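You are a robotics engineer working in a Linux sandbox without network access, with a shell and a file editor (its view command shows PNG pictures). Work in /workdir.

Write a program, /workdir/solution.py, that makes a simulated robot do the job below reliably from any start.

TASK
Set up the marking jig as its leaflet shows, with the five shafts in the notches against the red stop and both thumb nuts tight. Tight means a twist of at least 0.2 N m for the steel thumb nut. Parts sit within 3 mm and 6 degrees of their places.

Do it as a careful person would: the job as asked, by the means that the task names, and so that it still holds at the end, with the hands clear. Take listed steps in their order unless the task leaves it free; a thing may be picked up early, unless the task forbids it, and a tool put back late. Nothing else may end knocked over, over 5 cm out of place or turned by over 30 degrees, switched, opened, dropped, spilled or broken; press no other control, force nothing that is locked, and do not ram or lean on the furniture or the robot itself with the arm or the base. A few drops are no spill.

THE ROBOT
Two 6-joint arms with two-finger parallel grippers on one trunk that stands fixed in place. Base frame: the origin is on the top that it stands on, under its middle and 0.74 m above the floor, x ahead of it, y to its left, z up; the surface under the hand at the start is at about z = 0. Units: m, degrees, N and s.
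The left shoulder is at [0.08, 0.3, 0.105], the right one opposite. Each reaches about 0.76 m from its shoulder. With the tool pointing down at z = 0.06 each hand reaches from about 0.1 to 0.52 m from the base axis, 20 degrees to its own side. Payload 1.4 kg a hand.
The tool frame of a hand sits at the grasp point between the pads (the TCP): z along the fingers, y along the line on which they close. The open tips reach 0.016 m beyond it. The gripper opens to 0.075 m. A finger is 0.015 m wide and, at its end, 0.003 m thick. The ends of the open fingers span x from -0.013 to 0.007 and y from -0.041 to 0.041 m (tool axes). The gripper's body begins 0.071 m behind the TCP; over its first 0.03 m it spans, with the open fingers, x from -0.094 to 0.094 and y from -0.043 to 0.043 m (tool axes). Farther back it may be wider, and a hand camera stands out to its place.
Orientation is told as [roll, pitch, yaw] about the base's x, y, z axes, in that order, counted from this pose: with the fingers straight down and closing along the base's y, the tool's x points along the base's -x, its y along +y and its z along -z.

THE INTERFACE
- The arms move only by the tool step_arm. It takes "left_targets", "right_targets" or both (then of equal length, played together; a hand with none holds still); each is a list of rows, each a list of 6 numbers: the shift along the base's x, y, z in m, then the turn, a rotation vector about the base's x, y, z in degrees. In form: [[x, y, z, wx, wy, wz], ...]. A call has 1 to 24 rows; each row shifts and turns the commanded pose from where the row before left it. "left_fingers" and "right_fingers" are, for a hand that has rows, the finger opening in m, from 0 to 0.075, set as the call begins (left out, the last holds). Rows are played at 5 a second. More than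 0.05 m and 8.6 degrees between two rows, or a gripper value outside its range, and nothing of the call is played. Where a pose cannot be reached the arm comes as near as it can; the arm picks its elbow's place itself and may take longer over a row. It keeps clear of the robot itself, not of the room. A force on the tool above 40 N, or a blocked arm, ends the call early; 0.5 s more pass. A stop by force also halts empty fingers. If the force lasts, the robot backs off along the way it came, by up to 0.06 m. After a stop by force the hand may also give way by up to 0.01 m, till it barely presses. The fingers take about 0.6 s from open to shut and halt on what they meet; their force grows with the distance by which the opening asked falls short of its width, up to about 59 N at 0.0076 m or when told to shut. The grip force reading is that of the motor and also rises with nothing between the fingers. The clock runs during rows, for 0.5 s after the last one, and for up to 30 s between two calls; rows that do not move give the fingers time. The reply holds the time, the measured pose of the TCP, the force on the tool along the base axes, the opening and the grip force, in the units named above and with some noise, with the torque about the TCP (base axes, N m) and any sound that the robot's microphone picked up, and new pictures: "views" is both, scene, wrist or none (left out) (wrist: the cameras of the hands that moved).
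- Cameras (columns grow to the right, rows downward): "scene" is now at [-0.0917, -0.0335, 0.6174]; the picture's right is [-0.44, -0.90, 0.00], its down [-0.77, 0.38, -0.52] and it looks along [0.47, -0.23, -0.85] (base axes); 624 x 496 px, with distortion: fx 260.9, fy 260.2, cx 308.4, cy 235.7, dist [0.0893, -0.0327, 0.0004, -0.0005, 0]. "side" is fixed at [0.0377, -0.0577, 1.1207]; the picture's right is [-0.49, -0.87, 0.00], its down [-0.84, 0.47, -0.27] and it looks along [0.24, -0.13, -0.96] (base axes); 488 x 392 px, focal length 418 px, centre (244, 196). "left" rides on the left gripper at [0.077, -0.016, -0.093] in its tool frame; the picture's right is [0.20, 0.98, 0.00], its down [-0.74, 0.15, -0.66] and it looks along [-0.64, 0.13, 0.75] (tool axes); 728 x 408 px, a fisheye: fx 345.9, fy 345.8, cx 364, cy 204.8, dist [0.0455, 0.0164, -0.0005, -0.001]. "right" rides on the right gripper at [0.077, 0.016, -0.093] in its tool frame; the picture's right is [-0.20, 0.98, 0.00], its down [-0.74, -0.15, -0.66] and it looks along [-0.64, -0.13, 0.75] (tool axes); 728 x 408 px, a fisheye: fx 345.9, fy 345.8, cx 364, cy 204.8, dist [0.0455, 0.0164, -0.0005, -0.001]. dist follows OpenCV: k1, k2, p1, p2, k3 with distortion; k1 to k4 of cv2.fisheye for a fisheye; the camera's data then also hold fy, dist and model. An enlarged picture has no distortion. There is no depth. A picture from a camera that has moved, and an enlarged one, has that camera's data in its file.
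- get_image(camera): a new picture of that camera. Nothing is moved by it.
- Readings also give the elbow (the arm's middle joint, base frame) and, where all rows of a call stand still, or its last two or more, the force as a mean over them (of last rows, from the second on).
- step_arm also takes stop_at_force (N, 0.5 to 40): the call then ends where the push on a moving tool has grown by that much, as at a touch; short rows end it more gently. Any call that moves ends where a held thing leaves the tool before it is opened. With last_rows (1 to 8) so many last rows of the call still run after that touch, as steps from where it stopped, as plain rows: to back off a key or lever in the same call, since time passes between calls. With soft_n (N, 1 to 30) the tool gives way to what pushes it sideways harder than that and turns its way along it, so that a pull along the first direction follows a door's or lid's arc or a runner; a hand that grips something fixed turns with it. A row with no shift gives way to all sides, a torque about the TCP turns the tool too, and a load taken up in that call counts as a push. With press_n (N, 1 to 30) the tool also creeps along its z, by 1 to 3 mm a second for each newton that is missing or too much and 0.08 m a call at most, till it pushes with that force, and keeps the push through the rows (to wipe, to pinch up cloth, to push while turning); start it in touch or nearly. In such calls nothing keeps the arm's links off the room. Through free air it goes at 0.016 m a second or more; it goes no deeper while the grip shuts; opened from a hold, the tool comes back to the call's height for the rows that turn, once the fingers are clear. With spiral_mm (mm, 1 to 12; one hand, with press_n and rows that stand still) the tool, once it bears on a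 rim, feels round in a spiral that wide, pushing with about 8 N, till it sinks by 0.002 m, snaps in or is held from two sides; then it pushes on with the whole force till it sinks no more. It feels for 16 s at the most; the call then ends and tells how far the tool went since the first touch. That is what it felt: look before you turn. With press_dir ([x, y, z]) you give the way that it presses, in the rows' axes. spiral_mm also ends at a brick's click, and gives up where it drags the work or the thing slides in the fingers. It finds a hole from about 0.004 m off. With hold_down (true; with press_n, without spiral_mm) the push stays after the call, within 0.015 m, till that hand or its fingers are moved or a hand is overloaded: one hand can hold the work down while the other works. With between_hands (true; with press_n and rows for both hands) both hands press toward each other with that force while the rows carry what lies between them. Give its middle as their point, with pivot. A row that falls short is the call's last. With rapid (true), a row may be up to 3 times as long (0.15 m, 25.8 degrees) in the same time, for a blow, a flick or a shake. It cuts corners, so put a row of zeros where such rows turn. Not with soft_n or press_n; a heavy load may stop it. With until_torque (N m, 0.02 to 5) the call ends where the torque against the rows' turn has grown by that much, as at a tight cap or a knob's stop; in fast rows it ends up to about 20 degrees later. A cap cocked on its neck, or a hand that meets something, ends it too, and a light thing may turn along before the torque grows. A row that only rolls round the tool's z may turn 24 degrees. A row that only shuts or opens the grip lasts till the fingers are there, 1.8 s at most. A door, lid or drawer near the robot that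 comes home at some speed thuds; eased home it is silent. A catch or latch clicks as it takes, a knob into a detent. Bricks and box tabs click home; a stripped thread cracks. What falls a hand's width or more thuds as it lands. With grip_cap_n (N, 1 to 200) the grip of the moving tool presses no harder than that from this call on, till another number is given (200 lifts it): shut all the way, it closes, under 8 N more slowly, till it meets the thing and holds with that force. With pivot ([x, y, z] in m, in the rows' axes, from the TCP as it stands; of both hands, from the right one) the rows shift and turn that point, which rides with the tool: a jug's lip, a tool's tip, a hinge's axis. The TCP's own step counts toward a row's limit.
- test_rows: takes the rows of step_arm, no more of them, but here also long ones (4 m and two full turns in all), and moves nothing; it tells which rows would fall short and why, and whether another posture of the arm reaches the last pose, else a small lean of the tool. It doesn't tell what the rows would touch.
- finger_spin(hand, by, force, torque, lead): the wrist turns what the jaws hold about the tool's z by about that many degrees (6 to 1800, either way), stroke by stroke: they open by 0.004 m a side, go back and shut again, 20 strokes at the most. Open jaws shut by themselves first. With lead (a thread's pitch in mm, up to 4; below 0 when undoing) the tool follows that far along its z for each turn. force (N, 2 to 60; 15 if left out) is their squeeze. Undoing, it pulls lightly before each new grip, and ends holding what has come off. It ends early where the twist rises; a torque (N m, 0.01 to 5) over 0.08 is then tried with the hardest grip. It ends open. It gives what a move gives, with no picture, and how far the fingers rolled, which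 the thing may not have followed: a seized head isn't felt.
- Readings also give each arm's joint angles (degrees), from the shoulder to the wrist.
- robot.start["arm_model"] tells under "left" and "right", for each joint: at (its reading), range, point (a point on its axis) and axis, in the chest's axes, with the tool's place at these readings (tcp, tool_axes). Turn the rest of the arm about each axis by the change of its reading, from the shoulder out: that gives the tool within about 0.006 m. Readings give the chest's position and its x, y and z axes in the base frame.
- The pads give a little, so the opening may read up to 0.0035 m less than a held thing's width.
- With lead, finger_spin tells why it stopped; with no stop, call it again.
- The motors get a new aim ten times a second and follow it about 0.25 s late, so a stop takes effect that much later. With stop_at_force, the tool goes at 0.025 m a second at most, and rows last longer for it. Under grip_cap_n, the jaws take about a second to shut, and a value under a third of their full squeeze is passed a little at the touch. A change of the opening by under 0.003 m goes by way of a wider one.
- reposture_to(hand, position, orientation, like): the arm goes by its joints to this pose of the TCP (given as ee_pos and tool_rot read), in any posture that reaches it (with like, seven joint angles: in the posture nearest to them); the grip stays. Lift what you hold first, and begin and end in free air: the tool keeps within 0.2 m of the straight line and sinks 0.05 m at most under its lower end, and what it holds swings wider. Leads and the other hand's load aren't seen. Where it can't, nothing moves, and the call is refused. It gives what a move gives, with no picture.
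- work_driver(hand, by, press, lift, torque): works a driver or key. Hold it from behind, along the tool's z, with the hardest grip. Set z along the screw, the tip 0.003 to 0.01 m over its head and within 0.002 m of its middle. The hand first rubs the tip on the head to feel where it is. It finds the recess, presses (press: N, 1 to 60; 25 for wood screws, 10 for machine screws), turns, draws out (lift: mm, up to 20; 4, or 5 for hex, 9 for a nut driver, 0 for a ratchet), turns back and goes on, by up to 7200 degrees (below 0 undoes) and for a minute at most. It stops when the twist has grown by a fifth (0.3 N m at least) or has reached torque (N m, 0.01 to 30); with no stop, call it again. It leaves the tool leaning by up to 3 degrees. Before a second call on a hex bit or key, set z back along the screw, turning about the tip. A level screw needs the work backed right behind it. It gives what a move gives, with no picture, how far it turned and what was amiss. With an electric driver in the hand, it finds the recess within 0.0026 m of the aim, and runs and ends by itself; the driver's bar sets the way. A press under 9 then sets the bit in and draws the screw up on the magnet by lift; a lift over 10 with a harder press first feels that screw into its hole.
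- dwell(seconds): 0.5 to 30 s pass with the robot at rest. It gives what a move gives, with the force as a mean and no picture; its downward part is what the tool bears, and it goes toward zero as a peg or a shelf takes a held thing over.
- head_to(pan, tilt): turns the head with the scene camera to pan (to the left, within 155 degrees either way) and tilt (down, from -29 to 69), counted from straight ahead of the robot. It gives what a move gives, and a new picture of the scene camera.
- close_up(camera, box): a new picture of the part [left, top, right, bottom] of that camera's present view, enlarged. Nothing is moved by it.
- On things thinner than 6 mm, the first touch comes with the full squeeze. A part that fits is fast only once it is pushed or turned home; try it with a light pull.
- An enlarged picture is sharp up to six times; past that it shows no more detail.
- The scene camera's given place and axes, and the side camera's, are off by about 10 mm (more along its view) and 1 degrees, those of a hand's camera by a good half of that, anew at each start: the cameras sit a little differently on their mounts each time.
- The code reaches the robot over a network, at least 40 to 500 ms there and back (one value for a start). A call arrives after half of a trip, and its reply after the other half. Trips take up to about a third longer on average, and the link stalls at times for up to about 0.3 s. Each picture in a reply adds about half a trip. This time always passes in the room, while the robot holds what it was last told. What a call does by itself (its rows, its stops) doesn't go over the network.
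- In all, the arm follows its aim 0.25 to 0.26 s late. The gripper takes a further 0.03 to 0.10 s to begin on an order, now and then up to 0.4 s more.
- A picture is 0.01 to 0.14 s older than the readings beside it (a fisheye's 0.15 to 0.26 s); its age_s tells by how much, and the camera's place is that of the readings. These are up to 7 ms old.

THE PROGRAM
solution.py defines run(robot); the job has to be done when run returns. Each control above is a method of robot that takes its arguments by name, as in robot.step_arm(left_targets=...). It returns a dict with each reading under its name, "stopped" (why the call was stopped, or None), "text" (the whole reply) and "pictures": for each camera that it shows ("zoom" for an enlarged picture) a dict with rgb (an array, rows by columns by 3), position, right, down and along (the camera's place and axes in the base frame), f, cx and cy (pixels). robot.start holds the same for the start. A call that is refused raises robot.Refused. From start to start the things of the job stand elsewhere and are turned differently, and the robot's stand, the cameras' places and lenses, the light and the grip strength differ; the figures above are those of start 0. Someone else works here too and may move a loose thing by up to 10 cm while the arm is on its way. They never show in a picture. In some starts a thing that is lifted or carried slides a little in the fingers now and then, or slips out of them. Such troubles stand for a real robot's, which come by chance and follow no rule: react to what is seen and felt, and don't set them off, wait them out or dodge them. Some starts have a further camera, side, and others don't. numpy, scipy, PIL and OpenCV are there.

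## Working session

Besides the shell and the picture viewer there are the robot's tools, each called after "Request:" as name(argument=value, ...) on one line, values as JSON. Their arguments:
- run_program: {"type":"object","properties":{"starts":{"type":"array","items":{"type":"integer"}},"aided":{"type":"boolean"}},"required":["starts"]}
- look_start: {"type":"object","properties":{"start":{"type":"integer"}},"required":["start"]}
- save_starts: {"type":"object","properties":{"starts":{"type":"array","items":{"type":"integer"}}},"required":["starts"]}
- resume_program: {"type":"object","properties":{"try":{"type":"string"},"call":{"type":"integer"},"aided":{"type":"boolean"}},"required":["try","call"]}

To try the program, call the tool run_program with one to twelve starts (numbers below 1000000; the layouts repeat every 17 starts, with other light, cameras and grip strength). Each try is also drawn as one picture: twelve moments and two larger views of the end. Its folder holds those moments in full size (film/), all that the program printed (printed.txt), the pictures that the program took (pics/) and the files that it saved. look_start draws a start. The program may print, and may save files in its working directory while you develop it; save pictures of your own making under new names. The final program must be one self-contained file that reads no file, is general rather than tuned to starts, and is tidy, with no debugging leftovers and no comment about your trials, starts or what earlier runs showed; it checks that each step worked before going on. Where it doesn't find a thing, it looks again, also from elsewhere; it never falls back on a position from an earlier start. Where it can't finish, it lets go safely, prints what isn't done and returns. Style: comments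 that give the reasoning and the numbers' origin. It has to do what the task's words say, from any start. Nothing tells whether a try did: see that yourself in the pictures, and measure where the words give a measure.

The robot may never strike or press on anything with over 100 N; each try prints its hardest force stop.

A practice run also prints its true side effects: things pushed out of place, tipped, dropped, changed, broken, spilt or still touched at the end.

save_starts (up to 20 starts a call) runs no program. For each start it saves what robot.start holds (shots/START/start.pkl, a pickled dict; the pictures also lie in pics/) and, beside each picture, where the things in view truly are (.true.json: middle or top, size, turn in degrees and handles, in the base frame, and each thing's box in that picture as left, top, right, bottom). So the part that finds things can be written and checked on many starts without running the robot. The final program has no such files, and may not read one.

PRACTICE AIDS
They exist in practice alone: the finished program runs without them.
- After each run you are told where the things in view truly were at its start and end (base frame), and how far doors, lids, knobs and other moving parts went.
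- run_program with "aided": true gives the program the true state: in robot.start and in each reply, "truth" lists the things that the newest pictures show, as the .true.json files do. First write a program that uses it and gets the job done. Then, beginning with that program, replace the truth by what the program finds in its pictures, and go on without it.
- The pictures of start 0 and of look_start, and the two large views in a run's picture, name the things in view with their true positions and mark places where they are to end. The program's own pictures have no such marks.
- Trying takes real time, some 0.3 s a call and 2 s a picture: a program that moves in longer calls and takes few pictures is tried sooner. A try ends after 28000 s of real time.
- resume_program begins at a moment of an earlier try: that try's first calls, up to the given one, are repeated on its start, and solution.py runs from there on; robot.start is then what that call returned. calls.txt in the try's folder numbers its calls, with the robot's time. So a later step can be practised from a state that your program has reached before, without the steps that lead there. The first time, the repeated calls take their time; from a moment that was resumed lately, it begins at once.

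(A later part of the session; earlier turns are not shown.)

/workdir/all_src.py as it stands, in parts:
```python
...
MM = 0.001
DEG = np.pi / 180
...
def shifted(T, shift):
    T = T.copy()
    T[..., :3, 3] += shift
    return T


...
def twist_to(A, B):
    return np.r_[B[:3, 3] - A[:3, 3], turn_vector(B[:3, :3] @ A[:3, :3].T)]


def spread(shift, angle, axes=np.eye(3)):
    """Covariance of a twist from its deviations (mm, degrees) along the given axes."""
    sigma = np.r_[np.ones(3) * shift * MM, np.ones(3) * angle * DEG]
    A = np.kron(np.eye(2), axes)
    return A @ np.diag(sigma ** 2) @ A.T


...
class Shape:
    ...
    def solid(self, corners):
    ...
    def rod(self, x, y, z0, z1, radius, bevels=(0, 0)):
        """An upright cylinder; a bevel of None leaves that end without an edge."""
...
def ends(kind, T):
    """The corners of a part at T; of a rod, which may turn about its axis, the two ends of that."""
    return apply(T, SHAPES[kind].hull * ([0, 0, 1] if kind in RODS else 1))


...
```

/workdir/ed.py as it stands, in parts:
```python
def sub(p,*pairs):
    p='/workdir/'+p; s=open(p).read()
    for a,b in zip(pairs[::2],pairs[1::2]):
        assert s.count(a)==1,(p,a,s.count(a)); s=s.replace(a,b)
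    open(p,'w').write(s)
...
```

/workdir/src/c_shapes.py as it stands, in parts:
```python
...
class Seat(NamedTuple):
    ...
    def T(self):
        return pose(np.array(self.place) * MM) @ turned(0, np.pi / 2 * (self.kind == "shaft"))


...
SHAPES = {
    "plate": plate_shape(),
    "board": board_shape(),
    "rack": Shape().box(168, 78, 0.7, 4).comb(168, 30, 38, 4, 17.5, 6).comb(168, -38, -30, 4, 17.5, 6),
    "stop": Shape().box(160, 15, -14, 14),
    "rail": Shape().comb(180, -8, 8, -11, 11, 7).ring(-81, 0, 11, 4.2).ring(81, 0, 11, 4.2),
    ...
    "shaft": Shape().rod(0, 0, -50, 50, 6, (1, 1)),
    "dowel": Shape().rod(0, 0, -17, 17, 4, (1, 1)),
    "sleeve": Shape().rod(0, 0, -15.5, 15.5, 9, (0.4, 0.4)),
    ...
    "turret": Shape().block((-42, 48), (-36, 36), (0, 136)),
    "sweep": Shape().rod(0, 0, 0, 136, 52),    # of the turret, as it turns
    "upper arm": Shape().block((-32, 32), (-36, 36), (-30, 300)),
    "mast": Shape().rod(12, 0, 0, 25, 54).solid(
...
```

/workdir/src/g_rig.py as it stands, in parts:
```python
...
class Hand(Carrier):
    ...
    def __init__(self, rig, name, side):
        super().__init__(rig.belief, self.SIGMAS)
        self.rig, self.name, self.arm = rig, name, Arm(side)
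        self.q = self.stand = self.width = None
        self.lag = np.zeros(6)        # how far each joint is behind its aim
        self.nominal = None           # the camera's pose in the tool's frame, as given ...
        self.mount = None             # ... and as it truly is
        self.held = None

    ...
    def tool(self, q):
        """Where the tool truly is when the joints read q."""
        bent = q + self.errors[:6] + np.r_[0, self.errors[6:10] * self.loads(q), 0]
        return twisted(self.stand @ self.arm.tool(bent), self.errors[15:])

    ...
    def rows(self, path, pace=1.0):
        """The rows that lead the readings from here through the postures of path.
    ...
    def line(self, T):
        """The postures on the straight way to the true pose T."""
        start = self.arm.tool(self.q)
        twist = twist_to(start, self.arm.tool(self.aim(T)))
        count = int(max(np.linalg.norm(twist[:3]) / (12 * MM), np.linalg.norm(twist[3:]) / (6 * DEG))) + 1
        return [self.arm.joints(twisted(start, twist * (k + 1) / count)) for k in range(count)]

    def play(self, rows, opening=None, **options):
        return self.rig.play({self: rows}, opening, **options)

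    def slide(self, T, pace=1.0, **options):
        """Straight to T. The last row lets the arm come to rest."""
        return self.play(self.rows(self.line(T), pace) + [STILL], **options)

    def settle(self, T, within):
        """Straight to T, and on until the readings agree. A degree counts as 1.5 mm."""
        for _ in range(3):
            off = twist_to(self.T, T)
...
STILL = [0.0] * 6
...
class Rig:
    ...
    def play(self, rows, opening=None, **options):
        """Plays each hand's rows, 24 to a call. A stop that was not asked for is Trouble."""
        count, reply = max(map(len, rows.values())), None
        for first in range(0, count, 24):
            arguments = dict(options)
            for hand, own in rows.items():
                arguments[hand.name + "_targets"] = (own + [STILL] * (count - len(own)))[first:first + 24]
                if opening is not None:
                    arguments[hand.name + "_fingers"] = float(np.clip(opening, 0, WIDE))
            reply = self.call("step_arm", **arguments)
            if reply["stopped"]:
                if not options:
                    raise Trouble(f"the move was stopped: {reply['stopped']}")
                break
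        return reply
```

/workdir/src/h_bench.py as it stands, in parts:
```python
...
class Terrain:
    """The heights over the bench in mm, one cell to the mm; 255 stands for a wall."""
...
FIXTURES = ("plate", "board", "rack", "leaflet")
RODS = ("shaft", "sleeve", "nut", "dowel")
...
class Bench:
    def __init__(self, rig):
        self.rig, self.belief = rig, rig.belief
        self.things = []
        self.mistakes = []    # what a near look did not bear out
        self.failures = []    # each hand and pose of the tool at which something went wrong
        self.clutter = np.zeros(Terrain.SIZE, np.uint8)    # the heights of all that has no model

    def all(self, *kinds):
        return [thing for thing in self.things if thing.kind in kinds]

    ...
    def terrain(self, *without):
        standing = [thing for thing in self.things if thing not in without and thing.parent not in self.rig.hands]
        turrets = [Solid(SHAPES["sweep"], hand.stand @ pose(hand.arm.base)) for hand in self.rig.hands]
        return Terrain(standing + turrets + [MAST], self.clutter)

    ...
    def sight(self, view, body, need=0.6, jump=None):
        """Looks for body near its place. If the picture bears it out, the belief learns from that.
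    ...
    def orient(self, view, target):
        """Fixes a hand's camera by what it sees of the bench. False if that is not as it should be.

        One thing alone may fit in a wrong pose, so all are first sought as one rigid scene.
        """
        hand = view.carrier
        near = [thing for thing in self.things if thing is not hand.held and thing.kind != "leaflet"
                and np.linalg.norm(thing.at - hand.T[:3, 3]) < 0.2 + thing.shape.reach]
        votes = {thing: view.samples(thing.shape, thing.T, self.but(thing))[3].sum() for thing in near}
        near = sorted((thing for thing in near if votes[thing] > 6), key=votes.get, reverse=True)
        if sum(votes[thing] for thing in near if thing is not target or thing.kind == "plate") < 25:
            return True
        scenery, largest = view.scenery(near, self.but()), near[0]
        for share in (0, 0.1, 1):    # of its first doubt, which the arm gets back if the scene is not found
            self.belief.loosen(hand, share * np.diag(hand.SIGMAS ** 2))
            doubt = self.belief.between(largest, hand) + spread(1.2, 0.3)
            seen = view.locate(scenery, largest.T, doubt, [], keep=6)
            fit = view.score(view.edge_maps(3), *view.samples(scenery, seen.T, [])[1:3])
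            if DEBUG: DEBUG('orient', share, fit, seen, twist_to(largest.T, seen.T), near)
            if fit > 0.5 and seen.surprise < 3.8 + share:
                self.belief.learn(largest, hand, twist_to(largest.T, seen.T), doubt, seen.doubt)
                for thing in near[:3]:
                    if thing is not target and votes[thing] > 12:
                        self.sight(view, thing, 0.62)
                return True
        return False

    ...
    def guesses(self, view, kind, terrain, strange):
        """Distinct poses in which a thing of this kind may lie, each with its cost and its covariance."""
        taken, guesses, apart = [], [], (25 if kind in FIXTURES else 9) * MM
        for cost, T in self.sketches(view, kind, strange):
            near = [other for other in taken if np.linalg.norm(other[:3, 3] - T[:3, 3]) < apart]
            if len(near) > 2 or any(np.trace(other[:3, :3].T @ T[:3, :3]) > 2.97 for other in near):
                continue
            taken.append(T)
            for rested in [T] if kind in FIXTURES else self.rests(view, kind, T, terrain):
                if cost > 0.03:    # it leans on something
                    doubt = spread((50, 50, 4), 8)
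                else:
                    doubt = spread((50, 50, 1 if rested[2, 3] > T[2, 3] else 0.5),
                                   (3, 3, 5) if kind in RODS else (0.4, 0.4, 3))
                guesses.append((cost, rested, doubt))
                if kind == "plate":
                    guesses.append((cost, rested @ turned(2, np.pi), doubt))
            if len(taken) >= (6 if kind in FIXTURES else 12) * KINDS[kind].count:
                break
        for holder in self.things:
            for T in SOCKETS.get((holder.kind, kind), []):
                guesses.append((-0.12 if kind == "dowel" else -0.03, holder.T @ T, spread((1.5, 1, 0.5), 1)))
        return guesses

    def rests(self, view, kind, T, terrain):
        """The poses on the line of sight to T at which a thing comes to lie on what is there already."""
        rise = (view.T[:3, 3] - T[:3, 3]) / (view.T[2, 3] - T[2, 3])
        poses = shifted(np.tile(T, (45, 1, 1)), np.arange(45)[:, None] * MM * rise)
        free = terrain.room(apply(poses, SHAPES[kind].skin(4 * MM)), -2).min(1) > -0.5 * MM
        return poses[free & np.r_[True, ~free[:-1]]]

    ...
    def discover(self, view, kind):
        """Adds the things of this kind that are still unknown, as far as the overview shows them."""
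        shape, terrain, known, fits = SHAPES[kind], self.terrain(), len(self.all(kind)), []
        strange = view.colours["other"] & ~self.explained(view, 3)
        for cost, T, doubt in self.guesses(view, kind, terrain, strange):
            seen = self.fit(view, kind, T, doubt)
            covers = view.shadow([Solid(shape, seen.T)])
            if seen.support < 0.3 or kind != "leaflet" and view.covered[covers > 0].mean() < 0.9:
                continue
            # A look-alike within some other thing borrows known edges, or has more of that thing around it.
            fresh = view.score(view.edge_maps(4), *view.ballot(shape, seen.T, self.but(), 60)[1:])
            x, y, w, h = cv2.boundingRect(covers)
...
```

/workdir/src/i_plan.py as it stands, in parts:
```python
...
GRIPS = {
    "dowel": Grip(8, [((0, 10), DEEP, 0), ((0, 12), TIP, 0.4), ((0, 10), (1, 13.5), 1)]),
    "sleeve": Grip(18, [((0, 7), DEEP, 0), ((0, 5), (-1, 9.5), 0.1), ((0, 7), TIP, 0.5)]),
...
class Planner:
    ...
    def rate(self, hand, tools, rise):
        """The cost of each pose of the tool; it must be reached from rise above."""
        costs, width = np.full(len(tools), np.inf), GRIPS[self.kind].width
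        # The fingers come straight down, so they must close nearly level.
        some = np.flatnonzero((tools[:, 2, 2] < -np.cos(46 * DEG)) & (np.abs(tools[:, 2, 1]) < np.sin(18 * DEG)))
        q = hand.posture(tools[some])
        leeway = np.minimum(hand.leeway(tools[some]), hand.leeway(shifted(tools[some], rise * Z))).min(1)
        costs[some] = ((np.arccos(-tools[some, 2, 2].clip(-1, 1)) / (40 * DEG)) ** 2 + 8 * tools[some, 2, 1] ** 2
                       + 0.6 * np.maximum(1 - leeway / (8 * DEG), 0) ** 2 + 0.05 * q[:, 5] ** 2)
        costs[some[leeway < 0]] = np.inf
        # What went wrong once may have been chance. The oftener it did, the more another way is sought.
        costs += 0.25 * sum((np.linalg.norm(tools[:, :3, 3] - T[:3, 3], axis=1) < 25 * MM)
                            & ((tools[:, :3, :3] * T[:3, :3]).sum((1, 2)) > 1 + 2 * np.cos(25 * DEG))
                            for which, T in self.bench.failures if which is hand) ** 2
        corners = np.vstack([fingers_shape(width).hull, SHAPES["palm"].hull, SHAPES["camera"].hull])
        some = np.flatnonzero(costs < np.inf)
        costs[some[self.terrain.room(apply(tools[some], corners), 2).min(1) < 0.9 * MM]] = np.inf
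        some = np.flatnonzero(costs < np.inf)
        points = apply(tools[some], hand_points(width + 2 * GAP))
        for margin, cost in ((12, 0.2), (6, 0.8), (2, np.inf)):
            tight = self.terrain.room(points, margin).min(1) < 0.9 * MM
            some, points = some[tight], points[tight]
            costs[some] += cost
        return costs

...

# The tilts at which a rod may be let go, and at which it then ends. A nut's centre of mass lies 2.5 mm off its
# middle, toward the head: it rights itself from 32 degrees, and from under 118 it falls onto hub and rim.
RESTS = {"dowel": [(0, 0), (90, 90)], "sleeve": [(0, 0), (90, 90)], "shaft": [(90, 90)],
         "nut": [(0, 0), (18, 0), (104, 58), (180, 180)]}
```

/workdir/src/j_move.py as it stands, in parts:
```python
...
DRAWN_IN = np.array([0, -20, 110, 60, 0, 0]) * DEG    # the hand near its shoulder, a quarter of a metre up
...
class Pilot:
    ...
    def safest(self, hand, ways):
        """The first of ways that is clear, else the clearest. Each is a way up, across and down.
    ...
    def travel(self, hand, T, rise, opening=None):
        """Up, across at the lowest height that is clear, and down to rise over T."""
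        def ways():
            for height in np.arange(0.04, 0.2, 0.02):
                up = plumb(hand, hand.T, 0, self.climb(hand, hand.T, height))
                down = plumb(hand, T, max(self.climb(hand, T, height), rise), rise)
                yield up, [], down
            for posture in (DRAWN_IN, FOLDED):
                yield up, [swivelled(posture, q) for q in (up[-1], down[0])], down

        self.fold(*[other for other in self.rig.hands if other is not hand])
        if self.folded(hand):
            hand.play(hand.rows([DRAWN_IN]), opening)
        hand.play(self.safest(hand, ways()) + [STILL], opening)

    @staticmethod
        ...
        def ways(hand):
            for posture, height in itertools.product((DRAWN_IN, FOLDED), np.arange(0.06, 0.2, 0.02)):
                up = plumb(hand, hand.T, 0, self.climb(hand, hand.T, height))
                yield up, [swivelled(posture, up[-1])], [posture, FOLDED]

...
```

View /workdir/v/m1.png

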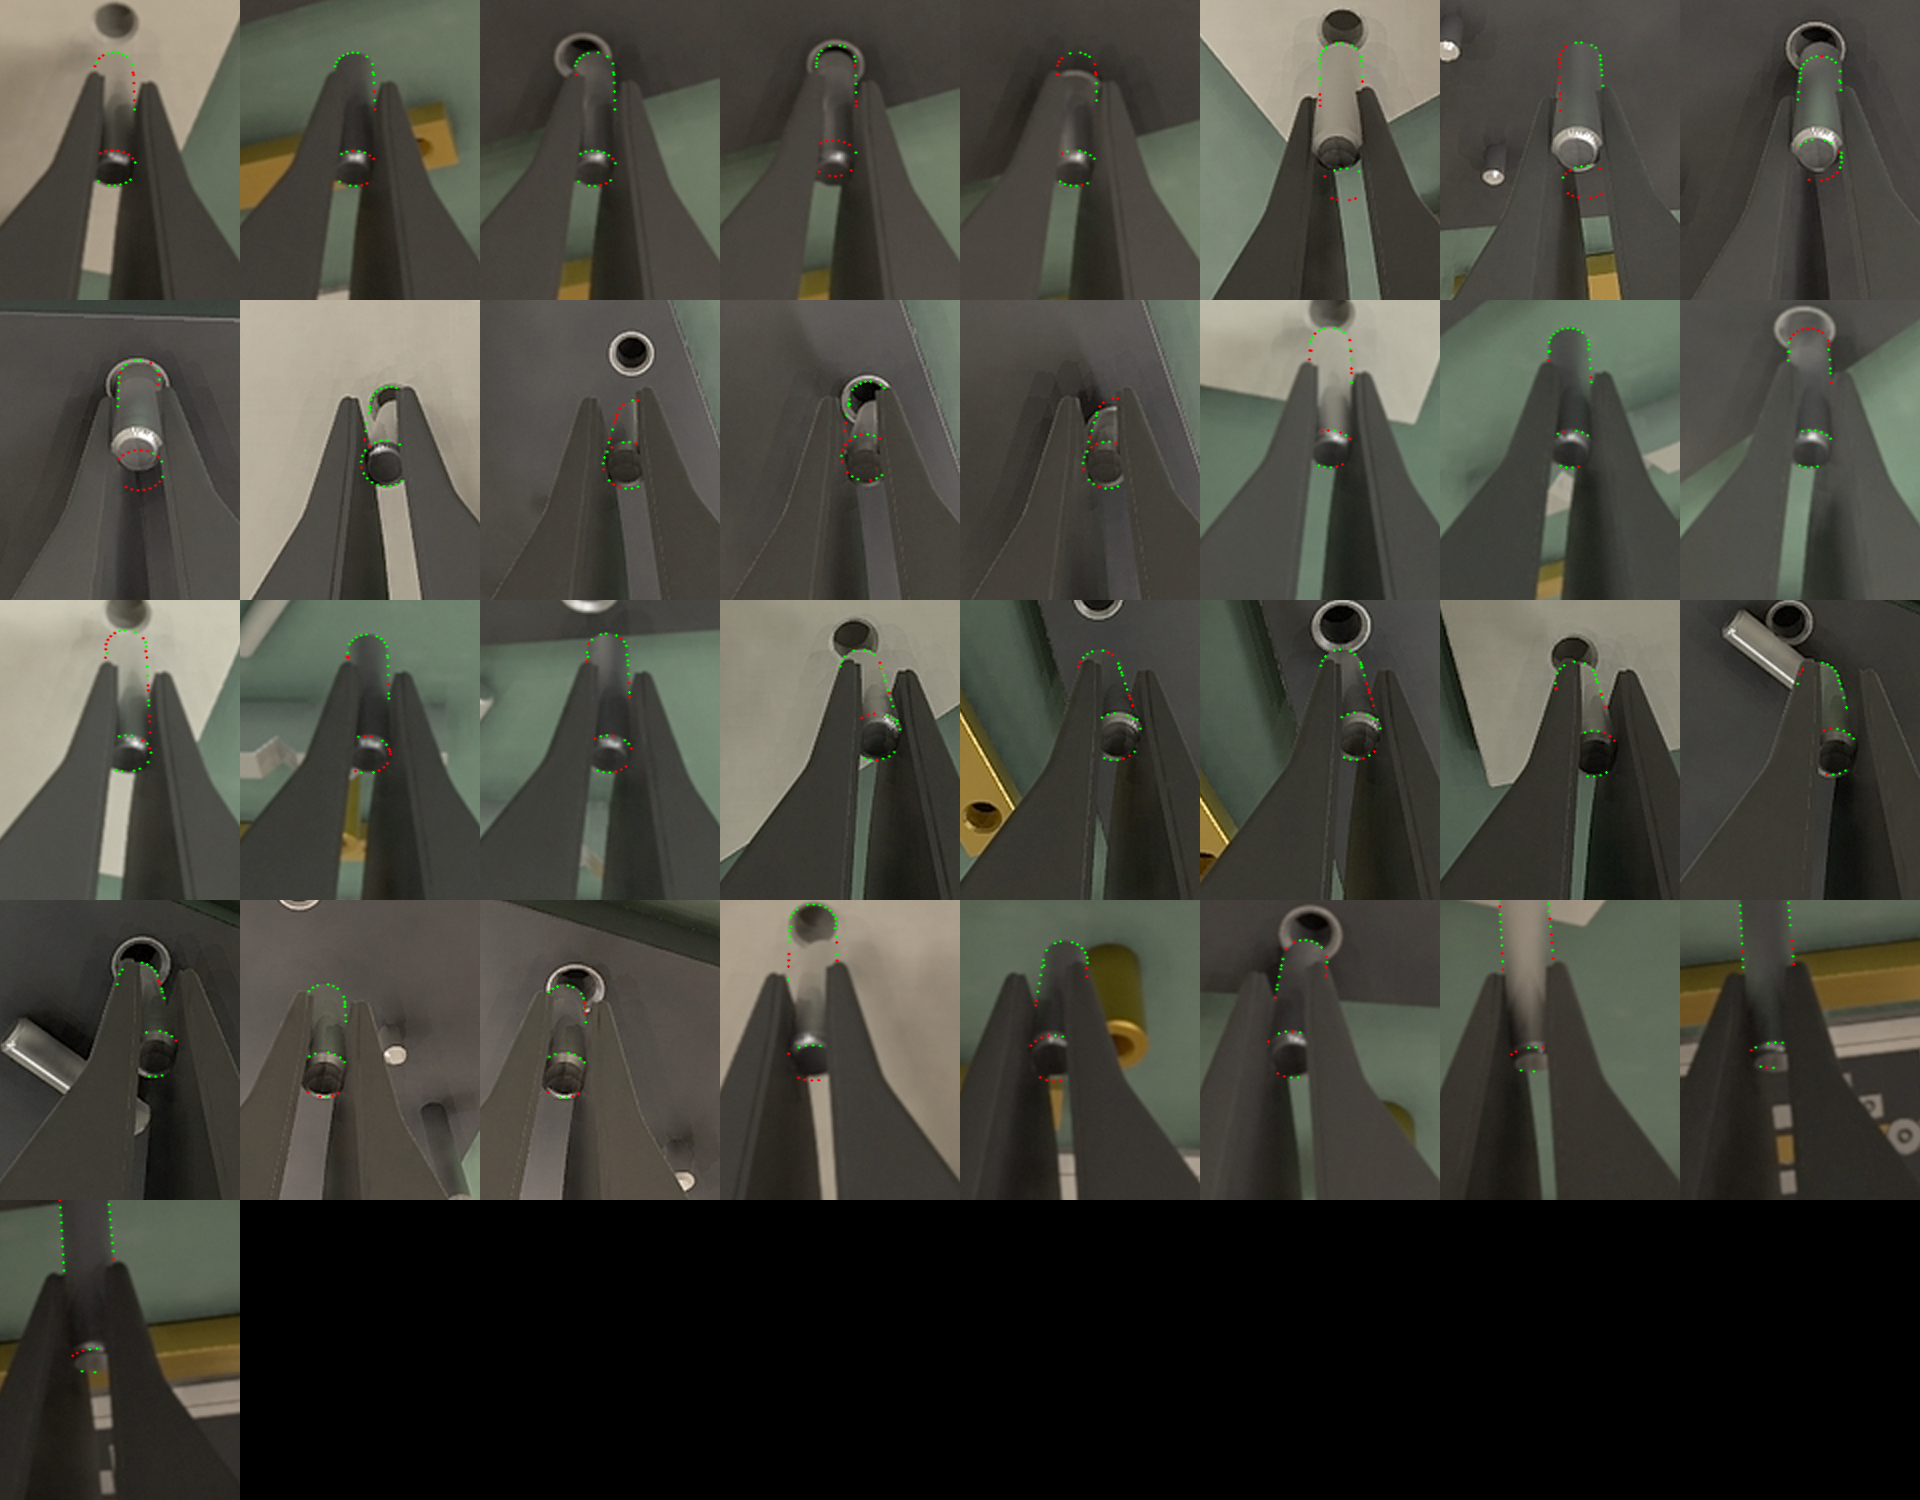

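```bash
cd /workdir && cp -r src old/src_015 && cat ed.py && python3 - <<'EOF'
from ed import *
sub('src/c_shapes.py','''    "dowel": Shape().rod(0, 0, -17, 17, 4, (1, 1)),''','''    "dowel": Shape().rod(0, 0, -16.4, 16.4, 4, (0.4, 0.4)),    # 34 long, but its ends are domed''',
'''    "sweep": Shape().rod(0, 0, 0, 136, 52),    # of the turret, as it turns
''','''    # What the robot keeps its hand out of, around its turret and foot; test_rows tells where.
    "sweep": Shape().rod(0, 0, 0, 136, 70).solid(
        [(x, side * y, z) for x in (-44, 44) for side in (-1, 1) for y, z in ((110, 0), (110, 20), (70, 70))]),
''')
sub('src/h_bench.py','''        self.clutter = np.zeros(Terrain.SIZE, np.uint8)    # the heights of all that has no model
''','''        self.clutter = np.zeros(Terrain.SIZE, np.uint8)    # the heights of all that has no model
        self.stale = True     # whether things may no longer be as they are believed to be
''',
'''        for share in (0, 0.1, 1):    # of its first doubt, which the arm gets back if the scene is not found
''','''        # If the scene is not found, the arm gets a share of its first doubt back; but loose things may have moved.
        for share in (0, 0.1, 1) if largest.kind in FIXTURES else (0, 0.1):
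''',
'''                    if thing is not target and votes[thing] > 12:
                        self.sight(view, thing, 0.62)
''','''                    if thing is not target and votes[thing] > 12:
                        self.stale |= self.sight(view, thing, 0.62).support < 0.25
''',
'''            for rested in [T] if kind in FIXTURES else self.rests(view, kind, T, terrain):
''','''            rests = [T] if kind in FIXTURES else self.rests(view, kind, T, terrain)
            if kind not in FIXTURES + RODS and len(rests) and rests[0][2, 3] > T[2, 3] + 3 * MM:
                # A long part may have just one end on something.
                guesses.append((cost + 0.04, shifted(T, (rests[0] - T)[:3, 3] / 2), spread((50, 50, 6), 7)))
            for rested in rests:
''',
'''        shape, terrain, known, fits = SHAPES[kind], self.terrain(), len(self.all(kind)), []
''','''        shape, terrain, known, fits = SHAPES[kind], Terrain(self.things), len(self.all(kind)), []
''')
sub('src/i_plan.py','''((0, 10), (1, 13.5), 1)]),''','''((0, 10), (1, 13.5), 1),
                      ((0, 10), (-2, 14), 1.2)]),''',
'''-np.cos(46 * DEG)''','''-np.cos(54 * DEG)''',
'''# The tilts at which a rod may be let go, and at which it then ends. A nut's centre of mass lies 2.5 mm off its
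# middle, toward the head: it rights itself from 32 degrees, and from under 118 it falls onto hub and rim.
RESTS = {"dowel": [(0, 0), (90, 90)], "sleeve": [(0, 0), (90, 90)], "shaft": [(90, 90)],''',
'''# The tilts at which a rod may be let go, and at which it then ends. A sleeve rights itself from 30 degrees. A nut's
# centre of mass lies 2.5 mm toward its head: it rights itself from 32, and from under 118 falls onto hub and rim.
RESTS = {"dowel": [(0, 0), (90, 90)], "sleeve": [(0, 0), (18, 0), (90, 90)], "shaft": [(90, 90)],''')
sub('src/g_rig.py','''        self.nominal = None   ''','''        self.strain = np.zeros(6)     # how far the rows have run ahead of the tool since it last went freely
        self.nominal = None   ''',
'''        return self.rig.play({self: rows}, opening, **options)
''','''        start = self.arm.tool(self.q)
        reply = self.rig.play({self: rows}, opening, **options)
        self.strain += np.sum(rows, 0) * [1, 1, 1, DEG, DEG, DEG] - twist_to(start, self.arm.tool(self.q))
        if "press_n" in options:
            self.strain[2] = -reply[self.name + "_ft_force"][2] / self.SPRING
        if reply["stopped"]:    # a stop takes the aim back to the tool
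            self.strain[:] = 0
        return reply

    def relax(self):
        """Takes the aim back to where the tool has been held up, so that it does not spring on when freed."""
        count = int(max(np.abs(self.strain) / np.repeat([10 * MM, 3 * DEG], 3)))
        if count:
            self.play([(-self.strain / [1, 1, 1, DEG, DEG, DEG] / count).tolist()] * count + [STILL])
''',
'''    BOX = [''','''    SPRING = 0.4 / MM                           # N with which the tool pushes for the way by which it is held up
    BOX = [''',
'''            if reply["stopped"]:
                if not options:''','''            if reply["stopped"]:
                if not options:''')
sub('src/j_move.py','''        hand.play(self.safest(hand, ways()) + [STILL], opening)
''','''        self.rig.play({hand: self.safest(hand, ways()) + [STILL]}, opening)
        hand.strain[:] = 0
''','''            hand.play(hand.rows([DRAWN_IN]), opening)''','''            self.rig.play({hand: hand.rows([DRAWN_IN])}, opening)''')
EOF
```

```text
def sub(p,*pairs):
    p='/workdir/'+p; s=open(p).read()
    for a,b in zip(pairs[::2],pairs[1::2]):
        assert s.count(a)==1,(p,a,s.count(a)); s=s.replace(a,b)
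    open(p,'w').write(s)
def cut(p,a,b,new):
    p='/workdir/'+p; s=open(p).read(); assert s.count(a)==1,(a,s.count(a)); i=s.index(a); j=s.index(b,i) if b else len(s)
    open(p,'w').write(s[:i]+new+s[j:])
```

```bash
cd /workdir && wc -l src/* && cat src/k_job.py
```

```text
    93 src/a_geom.py
   149 src/b_shape.py
   106 src/c_shapes.py
   125 src/d_belief.py
   287 src/e_view.py
    54 src/f_arm.py
   239 src/g_rig.py
   382 src/h_bench.py
   213 src/i_plan.py
    91 src/j_move.py
   470 src/k_job.py
     6 src/z_run.py
  2215 total


# ---------------------------------------------------------------------------
# The job.
# ---------------------------------------------------------------------------

def ends(kind, T):
    """The corners of a part at T; of a rod, which may turn about its axis, the two ends of that."""
    return apply(T, SHAPES[kind].hull * ([0, 0, 1] if kind in RODS else 1))


def nearest(part, T):
    """Of all poses in which part would be the same as at T, the one nearest to its own."""
    return max(T @ holds(part.kind)[2], key=lambda same: np.sum(same[:3, :3] * part.T[:3, :3]))


def misfit(part, T):
    """How far the part's ends are from where they are at T."""
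    return np.linalg.norm(ends(part.kind, part.T) - ends(part.kind, nearest(part, T)), axis=1).max()


DOWNWARD = [0, 0, -1]


class Job:
    ATTEMPTS = 14    # for one seat; passing a part on or turning it over takes up to four

    def __init__(self, robot):
        self.rig = Rig(robot)
        self.belief, self.bench = self.rig.belief, Bench(self.rig)
        self.pilot = Pilot(self.bench)
        self.tight = set()    # the seats of the nuts that have borne the twist
        self.upset = True     # whether the bench may not be as it is believed to be

    # -- looking --

    def survey(self, pan=0, kinds=KINDS):
        self.pilot.fold(*self.rig.hands)
        view = self.rig.head.overview(pan)
        self.bench.survey(view, kinds)
        if pan == 0:
            self.bench.chart(view)

    def seek(self, kind):
        """Looks for a missing thing with the head turned aside, and then from above with the hands' cameras."""
        known = len(self.bench.all(kind))
        for pan in (-35, 35):
            self.survey(pan, ("plate", kind))
            if len(self.bench.all(kind)) > known:
                return
        for hand, swivel, reach in itertools.product(self.rig.hands, range(-70, 71, 35), (0.2, 0.36)):
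            tool = pose(hand.arm.base) @ turned(2, swivel * DEG) @ pose((reach, 0, 0.12)) @ DOWN
            if self.bench.terrain().room(apply(tool, hand_points(40)), 25).min() > 25 * MM:
                self.pilot.travel(hand, tool, 0, WIDE)
                picture = hand.picture()
                self.bench.orient(View(picture, hand, hand.mount), None)
                self.bench.discover(Overview([picture], hand, hand.mount @ inverse(camera_pose(picture))), kind)
                if len(self.bench.all(kind)) > known:
                    return
        raise Trouble(f"no {kind} is in sight")

    def look(self, hand, target=None, identify=False):
        """A picture by the hand's camera. It tells where the hand is, and how the held part lies in it."""
        view = hand.view()
        if hand.held:
            self.feel(hand, hand.held)
            if identify and hand.held.kind == "nut":
                self.bench.identify(view, hand.held)
            self.belief.loosen(hand.held, spread((0.3, 0.05, 0.5), (0.2, 1, 0.2)))
            slip = spread((3.5, 0.3, 4), (1, 8, 1), hand.T[:3, :3])    # in the plane of the pads
            self.bench.sight(view, hand.held, 0.45, slip)
        if not self.bench.orient(view, target):
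            raise Trouble("the things under the hand are not as they were")
        return view

    def shows(self, view, thing, drift, jump):
        """Whether view shows the thing, give or take its usual drift or a rare jump."""
        self.belief.rehang(thing, thing.parent, drift)
        return self.bench.sight(view, thing, 0.45, jump).support >= 0.45

    def look_at_jig(self, hand):
        plate = self.bench.plate
        view = self.look(hand, plate)
        if not self.shows(view, plate, spread(0.3, 0.1), spread((6, 6, 0.5), (0.2, 0.2, 3))):
            raise Trouble("the plate is not where it was")
        return view

    def look_at(self, hand, part, identify=False):
        view = self.look(hand, part)
        if identify and part.kind == "nut":
            self.bench.identify(view, part)
        if not self.shows(view, part, spread((1.2, 1.2, 0.3), (0.4, 0.4, 1)), spread((8, 8, 1.5), (4, 4, 10))):
            self.bench.disbelieve(part)
            raise Trouble(f"the {part.kind} is not where it was")

    @staticmethod
    def feel(hand, part):
        """The pads give by up to 3.5 mm."""
        if not -4.5 < hand.width / MM - GRIPS[part.kind].width < 2.5:
            raise Trouble(f"the fingers are {hand.width / MM:.0f} mm apart on the {part.kind}")

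    # -- taking and setting down --

    def approach(self, hand, part, grip):
        """Brings the open hand to 25 mm over its grip. False if the looks on the way call for another grip."""
        planned = part.T @ grip
        self.pilot.travel(hand, planned, 0.08, GRIPS[part.kind].opening)
        self.look_at(hand, part, identify=True)
        if np.linalg.norm(twist_to(planned, part.T @ grip)[3:]) > 15 * DEG:
            return False
        hand.play(hand.rows([raised(hand, part.T @ grip, 25 * MM)]) + [STILL])
        self.look_at(hand, part)
        return Planner(self.bench, part).fits(hand, part.T @ grip)

    def grasp(self, hand, part, tool):
        hand.settle(tool, 1.5 * MM)
        hand.grip(0)
        try:
            self.feel(hand, part)
        except Trouble:
            self.withdraw(hand, hand.width + 2 * GAP * MM)
            raise

    @staticmethod
    def withdraw(hand, opening):
        hand.grip(opening)
        hand.forget(1, 1.5 * hand.SLACK)
        hand.play(hand.rows(plumb(hand, hand.T, 0, 35 * MM)[1:], 0.6) + [STILL])

    def fast(self, hand):
        """Whether a light pull leaves the held part where it is; else the hand ends some 10 mm higher.

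        The arm pulls with about 0.4 N for each mm that it is sent on, and the long parts weigh 4 N.
        """
        start, pull = hand.T[2, 3], (20 if hand.held.kind in RODS else 30) * MM
        self.lower(hand, -pull)
        if hand.T[2, 3] - start > 3.5 * MM:
            return False
        self.lower(hand, pull - 4 * MM)
        return True

    def lift(self, hand):
        """Lifts the held part by 25 mm, unless it is fast where it is."""
        part, goal = hand.held, shifted(hand.T, 25 * MM * Z)
        if self.fast(hand):
            self.let_go(hand)
            for seat in SEATS:
                if seat.kind == part.kind == "nut" and misfit(part, self.bench.plate.T @ seat.T) < 12 * MM:
                    self.put_on_stud(part, seat)
            raise Trouble(f"the {part.kind} does not come away")
        hand.settle(goal, 4 * MM)

    def pick(self, hand, part, grip):
        hand.settle(shifted(part.T @ grip, 25 * MM * Z), 3 * MM)
        self.grasp(hand, part, part.T @ grip)
        self.belief.rehang(part, hand, spread((0.3, 1.2, 0.3), (1.5, 1, 1), hand.T[:3, :3]))
        hand.held = part
        self.lift(hand)
        hand.forget(1, 1.5 * hand.SLACK)
        self.look(hand, identify=True)

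    def let_go(self, hand):
        part, hand.held = hand.held, None
        self.belief.rehang(part, None, spread(0.7, 1))
        self.withdraw(hand, max(GRIPS[part.kind].opening, hand.width + GAP * MM))

    def set_down(self, leg):
        hand, part = leg.hand, leg.part
        self.pilot.travel(hand, leg.goal @ inverse(part.local), 0.05)
        self.look(hand)
        hand.settle(shifted(leg.goal, 8 * MM * Z) @ inverse(part.local), MM)
        self.lower(hand, 10 * MM)
        self.let_go(hand)
        part.T = leg.topple @ nearest(part, leg.goal)
        self.look_at(hand, part, identify=True)

    # -- fitting --

    def hover(self, hand, local):
        """Brings the held part to this pose in the plate's frame.

        Friction leaves it about 1 mm off, by chance, so it takes tries.
        """
        part = hand.held
        for tolerance in (None, 2, None, 0.8, 0.8, 1, 1, 1.3, 1.3, 1.6):
            goal = self.bench.plate.T @ local
            off = (ends(part.kind, part.T) - ends(part.kind, goal)) * [1, 1, 0.4]
            if tolerance is None:
                self.look_at_jig(hand)
            elif np.linalg.norm(off, axis=1).max() > tolerance * MM:
                hand.slide(goal @ inverse(part.local))

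    @staticmethod
    def lower(hand, depth):
        hand.slide(shifted(hand.T, -depth * Z), 0.25)

    @staticmethod
    def press(hand, force, **options):
        hand.play([STILL] * 4, press_n=force, press_dir=DOWNWARD, **options)

    def bring(self, hand, local, rise):
        """Carries the held part to rise over a pose in the plate's frame."""
        part, plate = hand.held, self.bench.plate
        self.pilot.travel(hand, plate.T @ local @ inverse(part.local), rise + 0.035)
        self.hover(hand, shifted(local, rise * Z))
        if not Planner(self.bench, part).fits(hand, plate.T @ local @ inverse(part.local)):
            raise Trouble(f"the {part.kind} has shifted too far in the fingers")

    def insert(self, hand, local, travel):
        """Sets the held part into its holes or onto its pins."""
        part, plate = hand.held, self.bench.plate

        def height():
            return (inverse(plate.T) @ part.T)[2, 3] - local[2, 3]

        self.bring(hand, local, travel + 4 * MM)
        for _ in range(3):
            self.lower(hand, min(height() + 2 * MM, 13 * MM))
            for options in ({"force": 6}, {"force": 10, "spiral_mm": 4}):
                if height() > travel - 4 * MM:
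                    self.press(hand, **options)
            if height() < travel - 4 * MM:
                if height() > 2 * MM:
                    self.lower(hand, height())
                for force in (5, 14):
                    self.press(hand, force)
                    hand.forget(1, 2 * hand.SLACK)    # the push bends the arm
                    self.look_at_jig(hand)
                    if height() < 2.5 * MM:
                        return
            hand.settle(shifted(hand.T, (travel + 8 * MM - height()) * Z), 3 * MM)
            self.hover(hand, shifted(local, (travel + 4 * MM) * Z))
        raise Trouble(f"the {part.kind} does not go home")

    def lay(self, hand, local):
        """Lays the held shaft into its notches. It meets the stop just before, since friction in
        the notches would hold it against the soft arm."""
        toward = self.bench.plate.T[:3, 1]
        self.bring(hand, shifted(local, -3 * MM * Y), 6 * MM)
        hand.slide(shifted(hand.T, 7 * MM * toward - 3 * MM * Z), 0.15)
        hand.slide(shifted(hand.T, MM * toward - 6 * MM * Z), 0.15)

    def sits(self, part, seat):
        """Takes the part as fitted if it is seen well within the task's 3 mm of its seat."""
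        plate = self.bench.plate
        if part.kind != "nut" and misfit(part, plate.T @ seat.T) < (1.5 if part.kind == "shaft" else 2.5) * MM:
            self.belief.rehang(part, plate, spread(0.1, 0.1))
            part.seat = seat
        return bool(part.seat)

    def confirm(self, hand, part, seat):
        """Looks at a part that was let go in its seat. There it can only be a little off, or too high."""
        plate = self.bench.plate
        part.parent, part.T = plate, nearest(part, plate.T @ seat.T)
        self.belief.enrol(part, spread(0.1, 0.1))
        drift = spread((0.5, 2 if part.kind == "shaft" else 0.5, 2), 0.7, plate.T[:3, :3])
        if not self.shows(self.look(hand, part), part, drift, spread(3, 4)):
            self.bench.remove(part)
            raise Trouble(f"the {part.kind} is not in its seat")
        self.sits(part, seat)

    # -- the thumb nuts --

    def swing(self, hand, seat, angle, **options):
        """Turns the tool about the seat's stud; below 0 is clockwise."""
        stud = self.bench.plate.T @ seat.T
        count = int(abs(angle) / (6.5 * DEG)) + 1
        tools = stud @ turned(2, np.linspace(0, angle, count + 1)[1:]) @ inverse(stud) @ hand.T
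        return hand.play(hand.rows([hand.aim(T) for T in tools]) + [STILL], **options)

    def start_nut(self, hand, local, seat):
        """Sets the held nut on the tip of its stud and turns it a little, till the thread holds it."""
        nut, rise = hand.held, (seat.travel + 4) * MM
        self.bring(hand, local, rise)
        for options in ({}, {}, {"spiral_mm": 3}, {}, {"spiral_mm": 4}):
            self.lower(hand, 7 * MM)
            self.press(hand, 3, **options)
            self.swing(hand, seat, -30 * DEG, press_n=3, press_dir=DOWNWARD)
            if self.fast(hand):
                self.let_go(hand)
                self.put_on_stud(nut, seat)
                return
            self.lower(hand, -8 * MM)
            self.swing(hand, seat, 30 * DEG)
            self.hover(hand, shifted(local, rise * Z))
        raise Trouble("the nut does not catch its thread")

    def put_on_stud(self, nut, seat):
        nut.seat, nut.parent, nut.local = seat, self.bench.plate, shifted(seat.T, seat.travel * MM * Z)
        self.belief.enrol(nut, spread((0.1, 0.1, 1), 0.1))

    def wring(self, hand, seat, angle):
        """Turns the nut on in small steps, and returns the twist that it is read to bear.

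        Up to 0.15 N m of that is the joints' friction, so 0.5 leaves room over the task's 0.2.
        """
        twists = [0]
        while np.mean(twists[-2:]) < 0.5 and 6 * DEG * len(twists) <= angle:
            twists.append(self.swing(hand, seat, -6 * DEG)[hand.name + "_ft_torque"][2])
        return np.mean(twists[-2:])

    def tighten(self, nut, seat):
        """Runs the nut down stroke by stroke. The strokes go round the stud, so the hand may lean."""
        hand, grip, angle = Planner(self.bench, nut).stroke(nut.T)

        def height():
            """Over its seat, by a new look."""
            if not self.shows(self.look_at_jig(hand), nut, spread((0.02, 0.02, 1), 0.02), spread((0.3, 0.3, 3), 0.3)):
                raise Trouble("the nut is not seen on its stud")
            return nut.local[2, 3] - seat.T[2, 3]

        self.attempted += [(hand, nut.T @ grip)]
        self.pilot.travel(hand, nut.T @ grip, 0.06, GRIPS["nut"].opening)
        height()
        hand.settle(shifted(nut.T @ grip, 25 * MM * Z), 3 * MM)
        left, snug = height(), nut.local[2, 3] - seat.T[2, 3] < 0.5 * MM
        for done in np.arange(0, 9 * 360 * DEG, angle):    # the thread is six turns long
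            self.grasp(hand, nut, nut.T @ grip)
            start, twist = hand.T, 0
            if snug:
                twist = self.wring(hand, seat, angle)
                snug = twist > 0.25
            else:
                snug = bool(self.swing(hand, seat, -angle, until_torque=0.3)["stopped"])
            hand.grip(GRIPS["nut"].opening)
            if twist >= 0.5 and left < 2.5 * MM:
                self.tight.add(seat)
                break
            self.swing(hand, seat, np.linalg.norm(twist_to(hand.T, start)[3:]))
            left = height()
            if done > 3 * 360 * DEG and left > (seat.travel - 1) * MM:
                nut.seat = None    # it never caught, and is to be set on anew
                break
            if twist >= 0.5 and left >= 2.5 * MM:
                raise Trouble("the nut binds before it is down")
        self.withdraw(hand, GRIPS["nut"].opening)

    # -- the order of things --

    def plan(self, seat):
        """The next leg: of a part for this seat, or of one that is in the way."""
        bench, home = self.bench, self.bench.plate.T @ seat.T
        if not any(part.kind == seat.kind for part in bench.loose):
            self.seek(seat.kind)
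        wanted = [part for part in bench.loose if part.kind == seat.kind]
        strays = [part for part in bench.loose if bench.on_plate(part)]
        there = [part for part in wanted if misfit(part, home) < 10 * MM]
        waiting = [part for part in strays if part in wanted and any(
            other.kind == part.kind and misfit(part, bench.plate.T @ other.T) < 10 * MM for other in SEATS)]
        fallen = [part for part in strays if part not in waiting]
        neighbours = [other for other in bench.loose if any(
            other is not part and part.shape.distance(apply(inverse(part.T) @ other.T, other.shape.skin(4 * MM))).min()
            < 30 * MM for part in wanted)]
        for parts, goal in (([part for part in fallen if part not in wanted], None), (there, seat),
                            ([part for part in fallen if part in wanted], seat),
                            ([part for part in wanted if part not in waiting], seat),
                            ([other for part in wanted for other in bench.burdens(part)], None),
                            (neighbours, None)):
            planners = [Planner(bench, part) for part in parts if not bench.burdens(part)]
            legs = [planner.direct(goal) for planner in planners if goal]
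            if all(leg.cost > 4 for leg in legs):
                legs += [planner.roundabout(goal) for planner in planners]
            if any(leg.cost < np.inf for leg in legs):
                return min(legs, key=lambda leg: leg.cost)
        raise Trouble(f"no hand can get at a {seat.kind}")

    def carry_out(self, leg, seat):
        hand, part = leg.hand, leg.part
        local = inverse(self.bench.plate.T) @ leg.goal
        self.attempted += [(hand, part.T @ leg.grip)]
        if not self.approach(hand, part, leg.grip) or part.kind == seat.kind and self.sits(part, seat):
            return
        self.pick(hand, part, leg.grip)
        self.attempted += [(hand, leg.goal @ leg.grip)]
        if leg.topple is not None:
            self.set_down(leg)
        elif part.kind == "nut":
            self.start_nut(hand, local, seat)
        else:
            if part.kind == "shaft":
                self.lay(hand, local)
            else:
                self.insert(hand, local, seat.travel * MM)
            self.let_go(hand)
            self.confirm(hand, part, seat)

    def unload(self, hand):
        """Puts down whatever the hand still holds, however that has come to lie in the fingers."""
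        part = hand.held
        hand.grip(0)
        if hand.width < 2 * MM:
            hand.held = None
            self.bench.remove(part)
            return
        self.lift(hand)
        leg = Planner(self.bench, part).aside(hand)
        self.pilot.travel(hand, leg.goal @ leg.grip, 0.04)
        if not self.bench.orient(hand.view(), None):
            raise Trouble("the free place is not as it was")
        hand.play([STILL] * 24, press_n=2, press_dir=DOWNWARD)
        self.let_go(hand)
        self.bench.remove(part)

    def free_hands(self):
        for hand in self.rig.hands:
            try:
                if hand.held:
                    self.unload(hand)
            except Trouble:
                if hand.held:
                    self.survey()
                    self.unload(hand)
        self.pilot.fold(*self.rig.hands)

    def recover(self):
        """Frees the hands and looks at everything anew."""
        self.free_hands()
        for hand in self.rig.hands:
            if hand.mount is hand.nominal and not hand.calibrate():
                self.pilot.travel(hand, hand.tool(DRAWN_IN), 0)
                if not hand.calibrate():
                    raise Trouble(f"the {hand.name} camera does not see its fingers")
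        self.survey()
        if not self.bench.all("plate"):
            self.seek("plate")

    def occupant(self, seat):
        return next((part for part in self.bench.things if part.seat == seat), None)

    def undone(self, seats=SEATS):
        return [seat for seat in seats if not self.occupant(seat) or seat.kind == "nut" and seat not in self.tight]

    def fill(self, seats):
        """Works at the first seat that is not done, till all are or one has had all its attempts."""
        attempts = collections.Counter()
        while self.undone(seats) and attempts[seat := self.undone(seats)[0]] < self.ATTEMPTS:
            attempts[seat] += 1
            self.attempted = []
            try:
                if self.upset:
                    self.recover()
                    self.upset = False
                if self.occupant(seat):
                    self.tighten(self.occupant(seat), seat)
                else:
                    self.carry_out(self.plan(seat), seat)
            except Trouble as trouble:
                print(f"At the {seat.kind}: {trouble}.")
                self.bench.failures += self.attempted[-1:]
                self.upset = True
        return not self.undone(seats)

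    def work(self):
        if self.fill([seat for seat in SEATS if seat.kind not in ("bar", "nut")]):
            for shaft in self.bench.all("shaft"):    # one may have been nudged as the next was laid
                shaft.seat = None
            if self.fill(SEATS):
                self.tight.remove(SEATS[-2])    # the second nut may have eased the first
                self.fill(SEATS)

    def finish(self):
        """Leaves the hands empty and clear, and tells what is not done."""
        try:
            self.free_hands()
        except Trouble as trouble:
            print(f"While clearing the hands: {trouble}.")
        for kind, count in collections.Counter(seat.kind for seat in self.undone()).items():
            print(f"Not done: {count} x {kind}.")
        if not self.undone():
            print("The jig is set up and both nuts are tight.")
```

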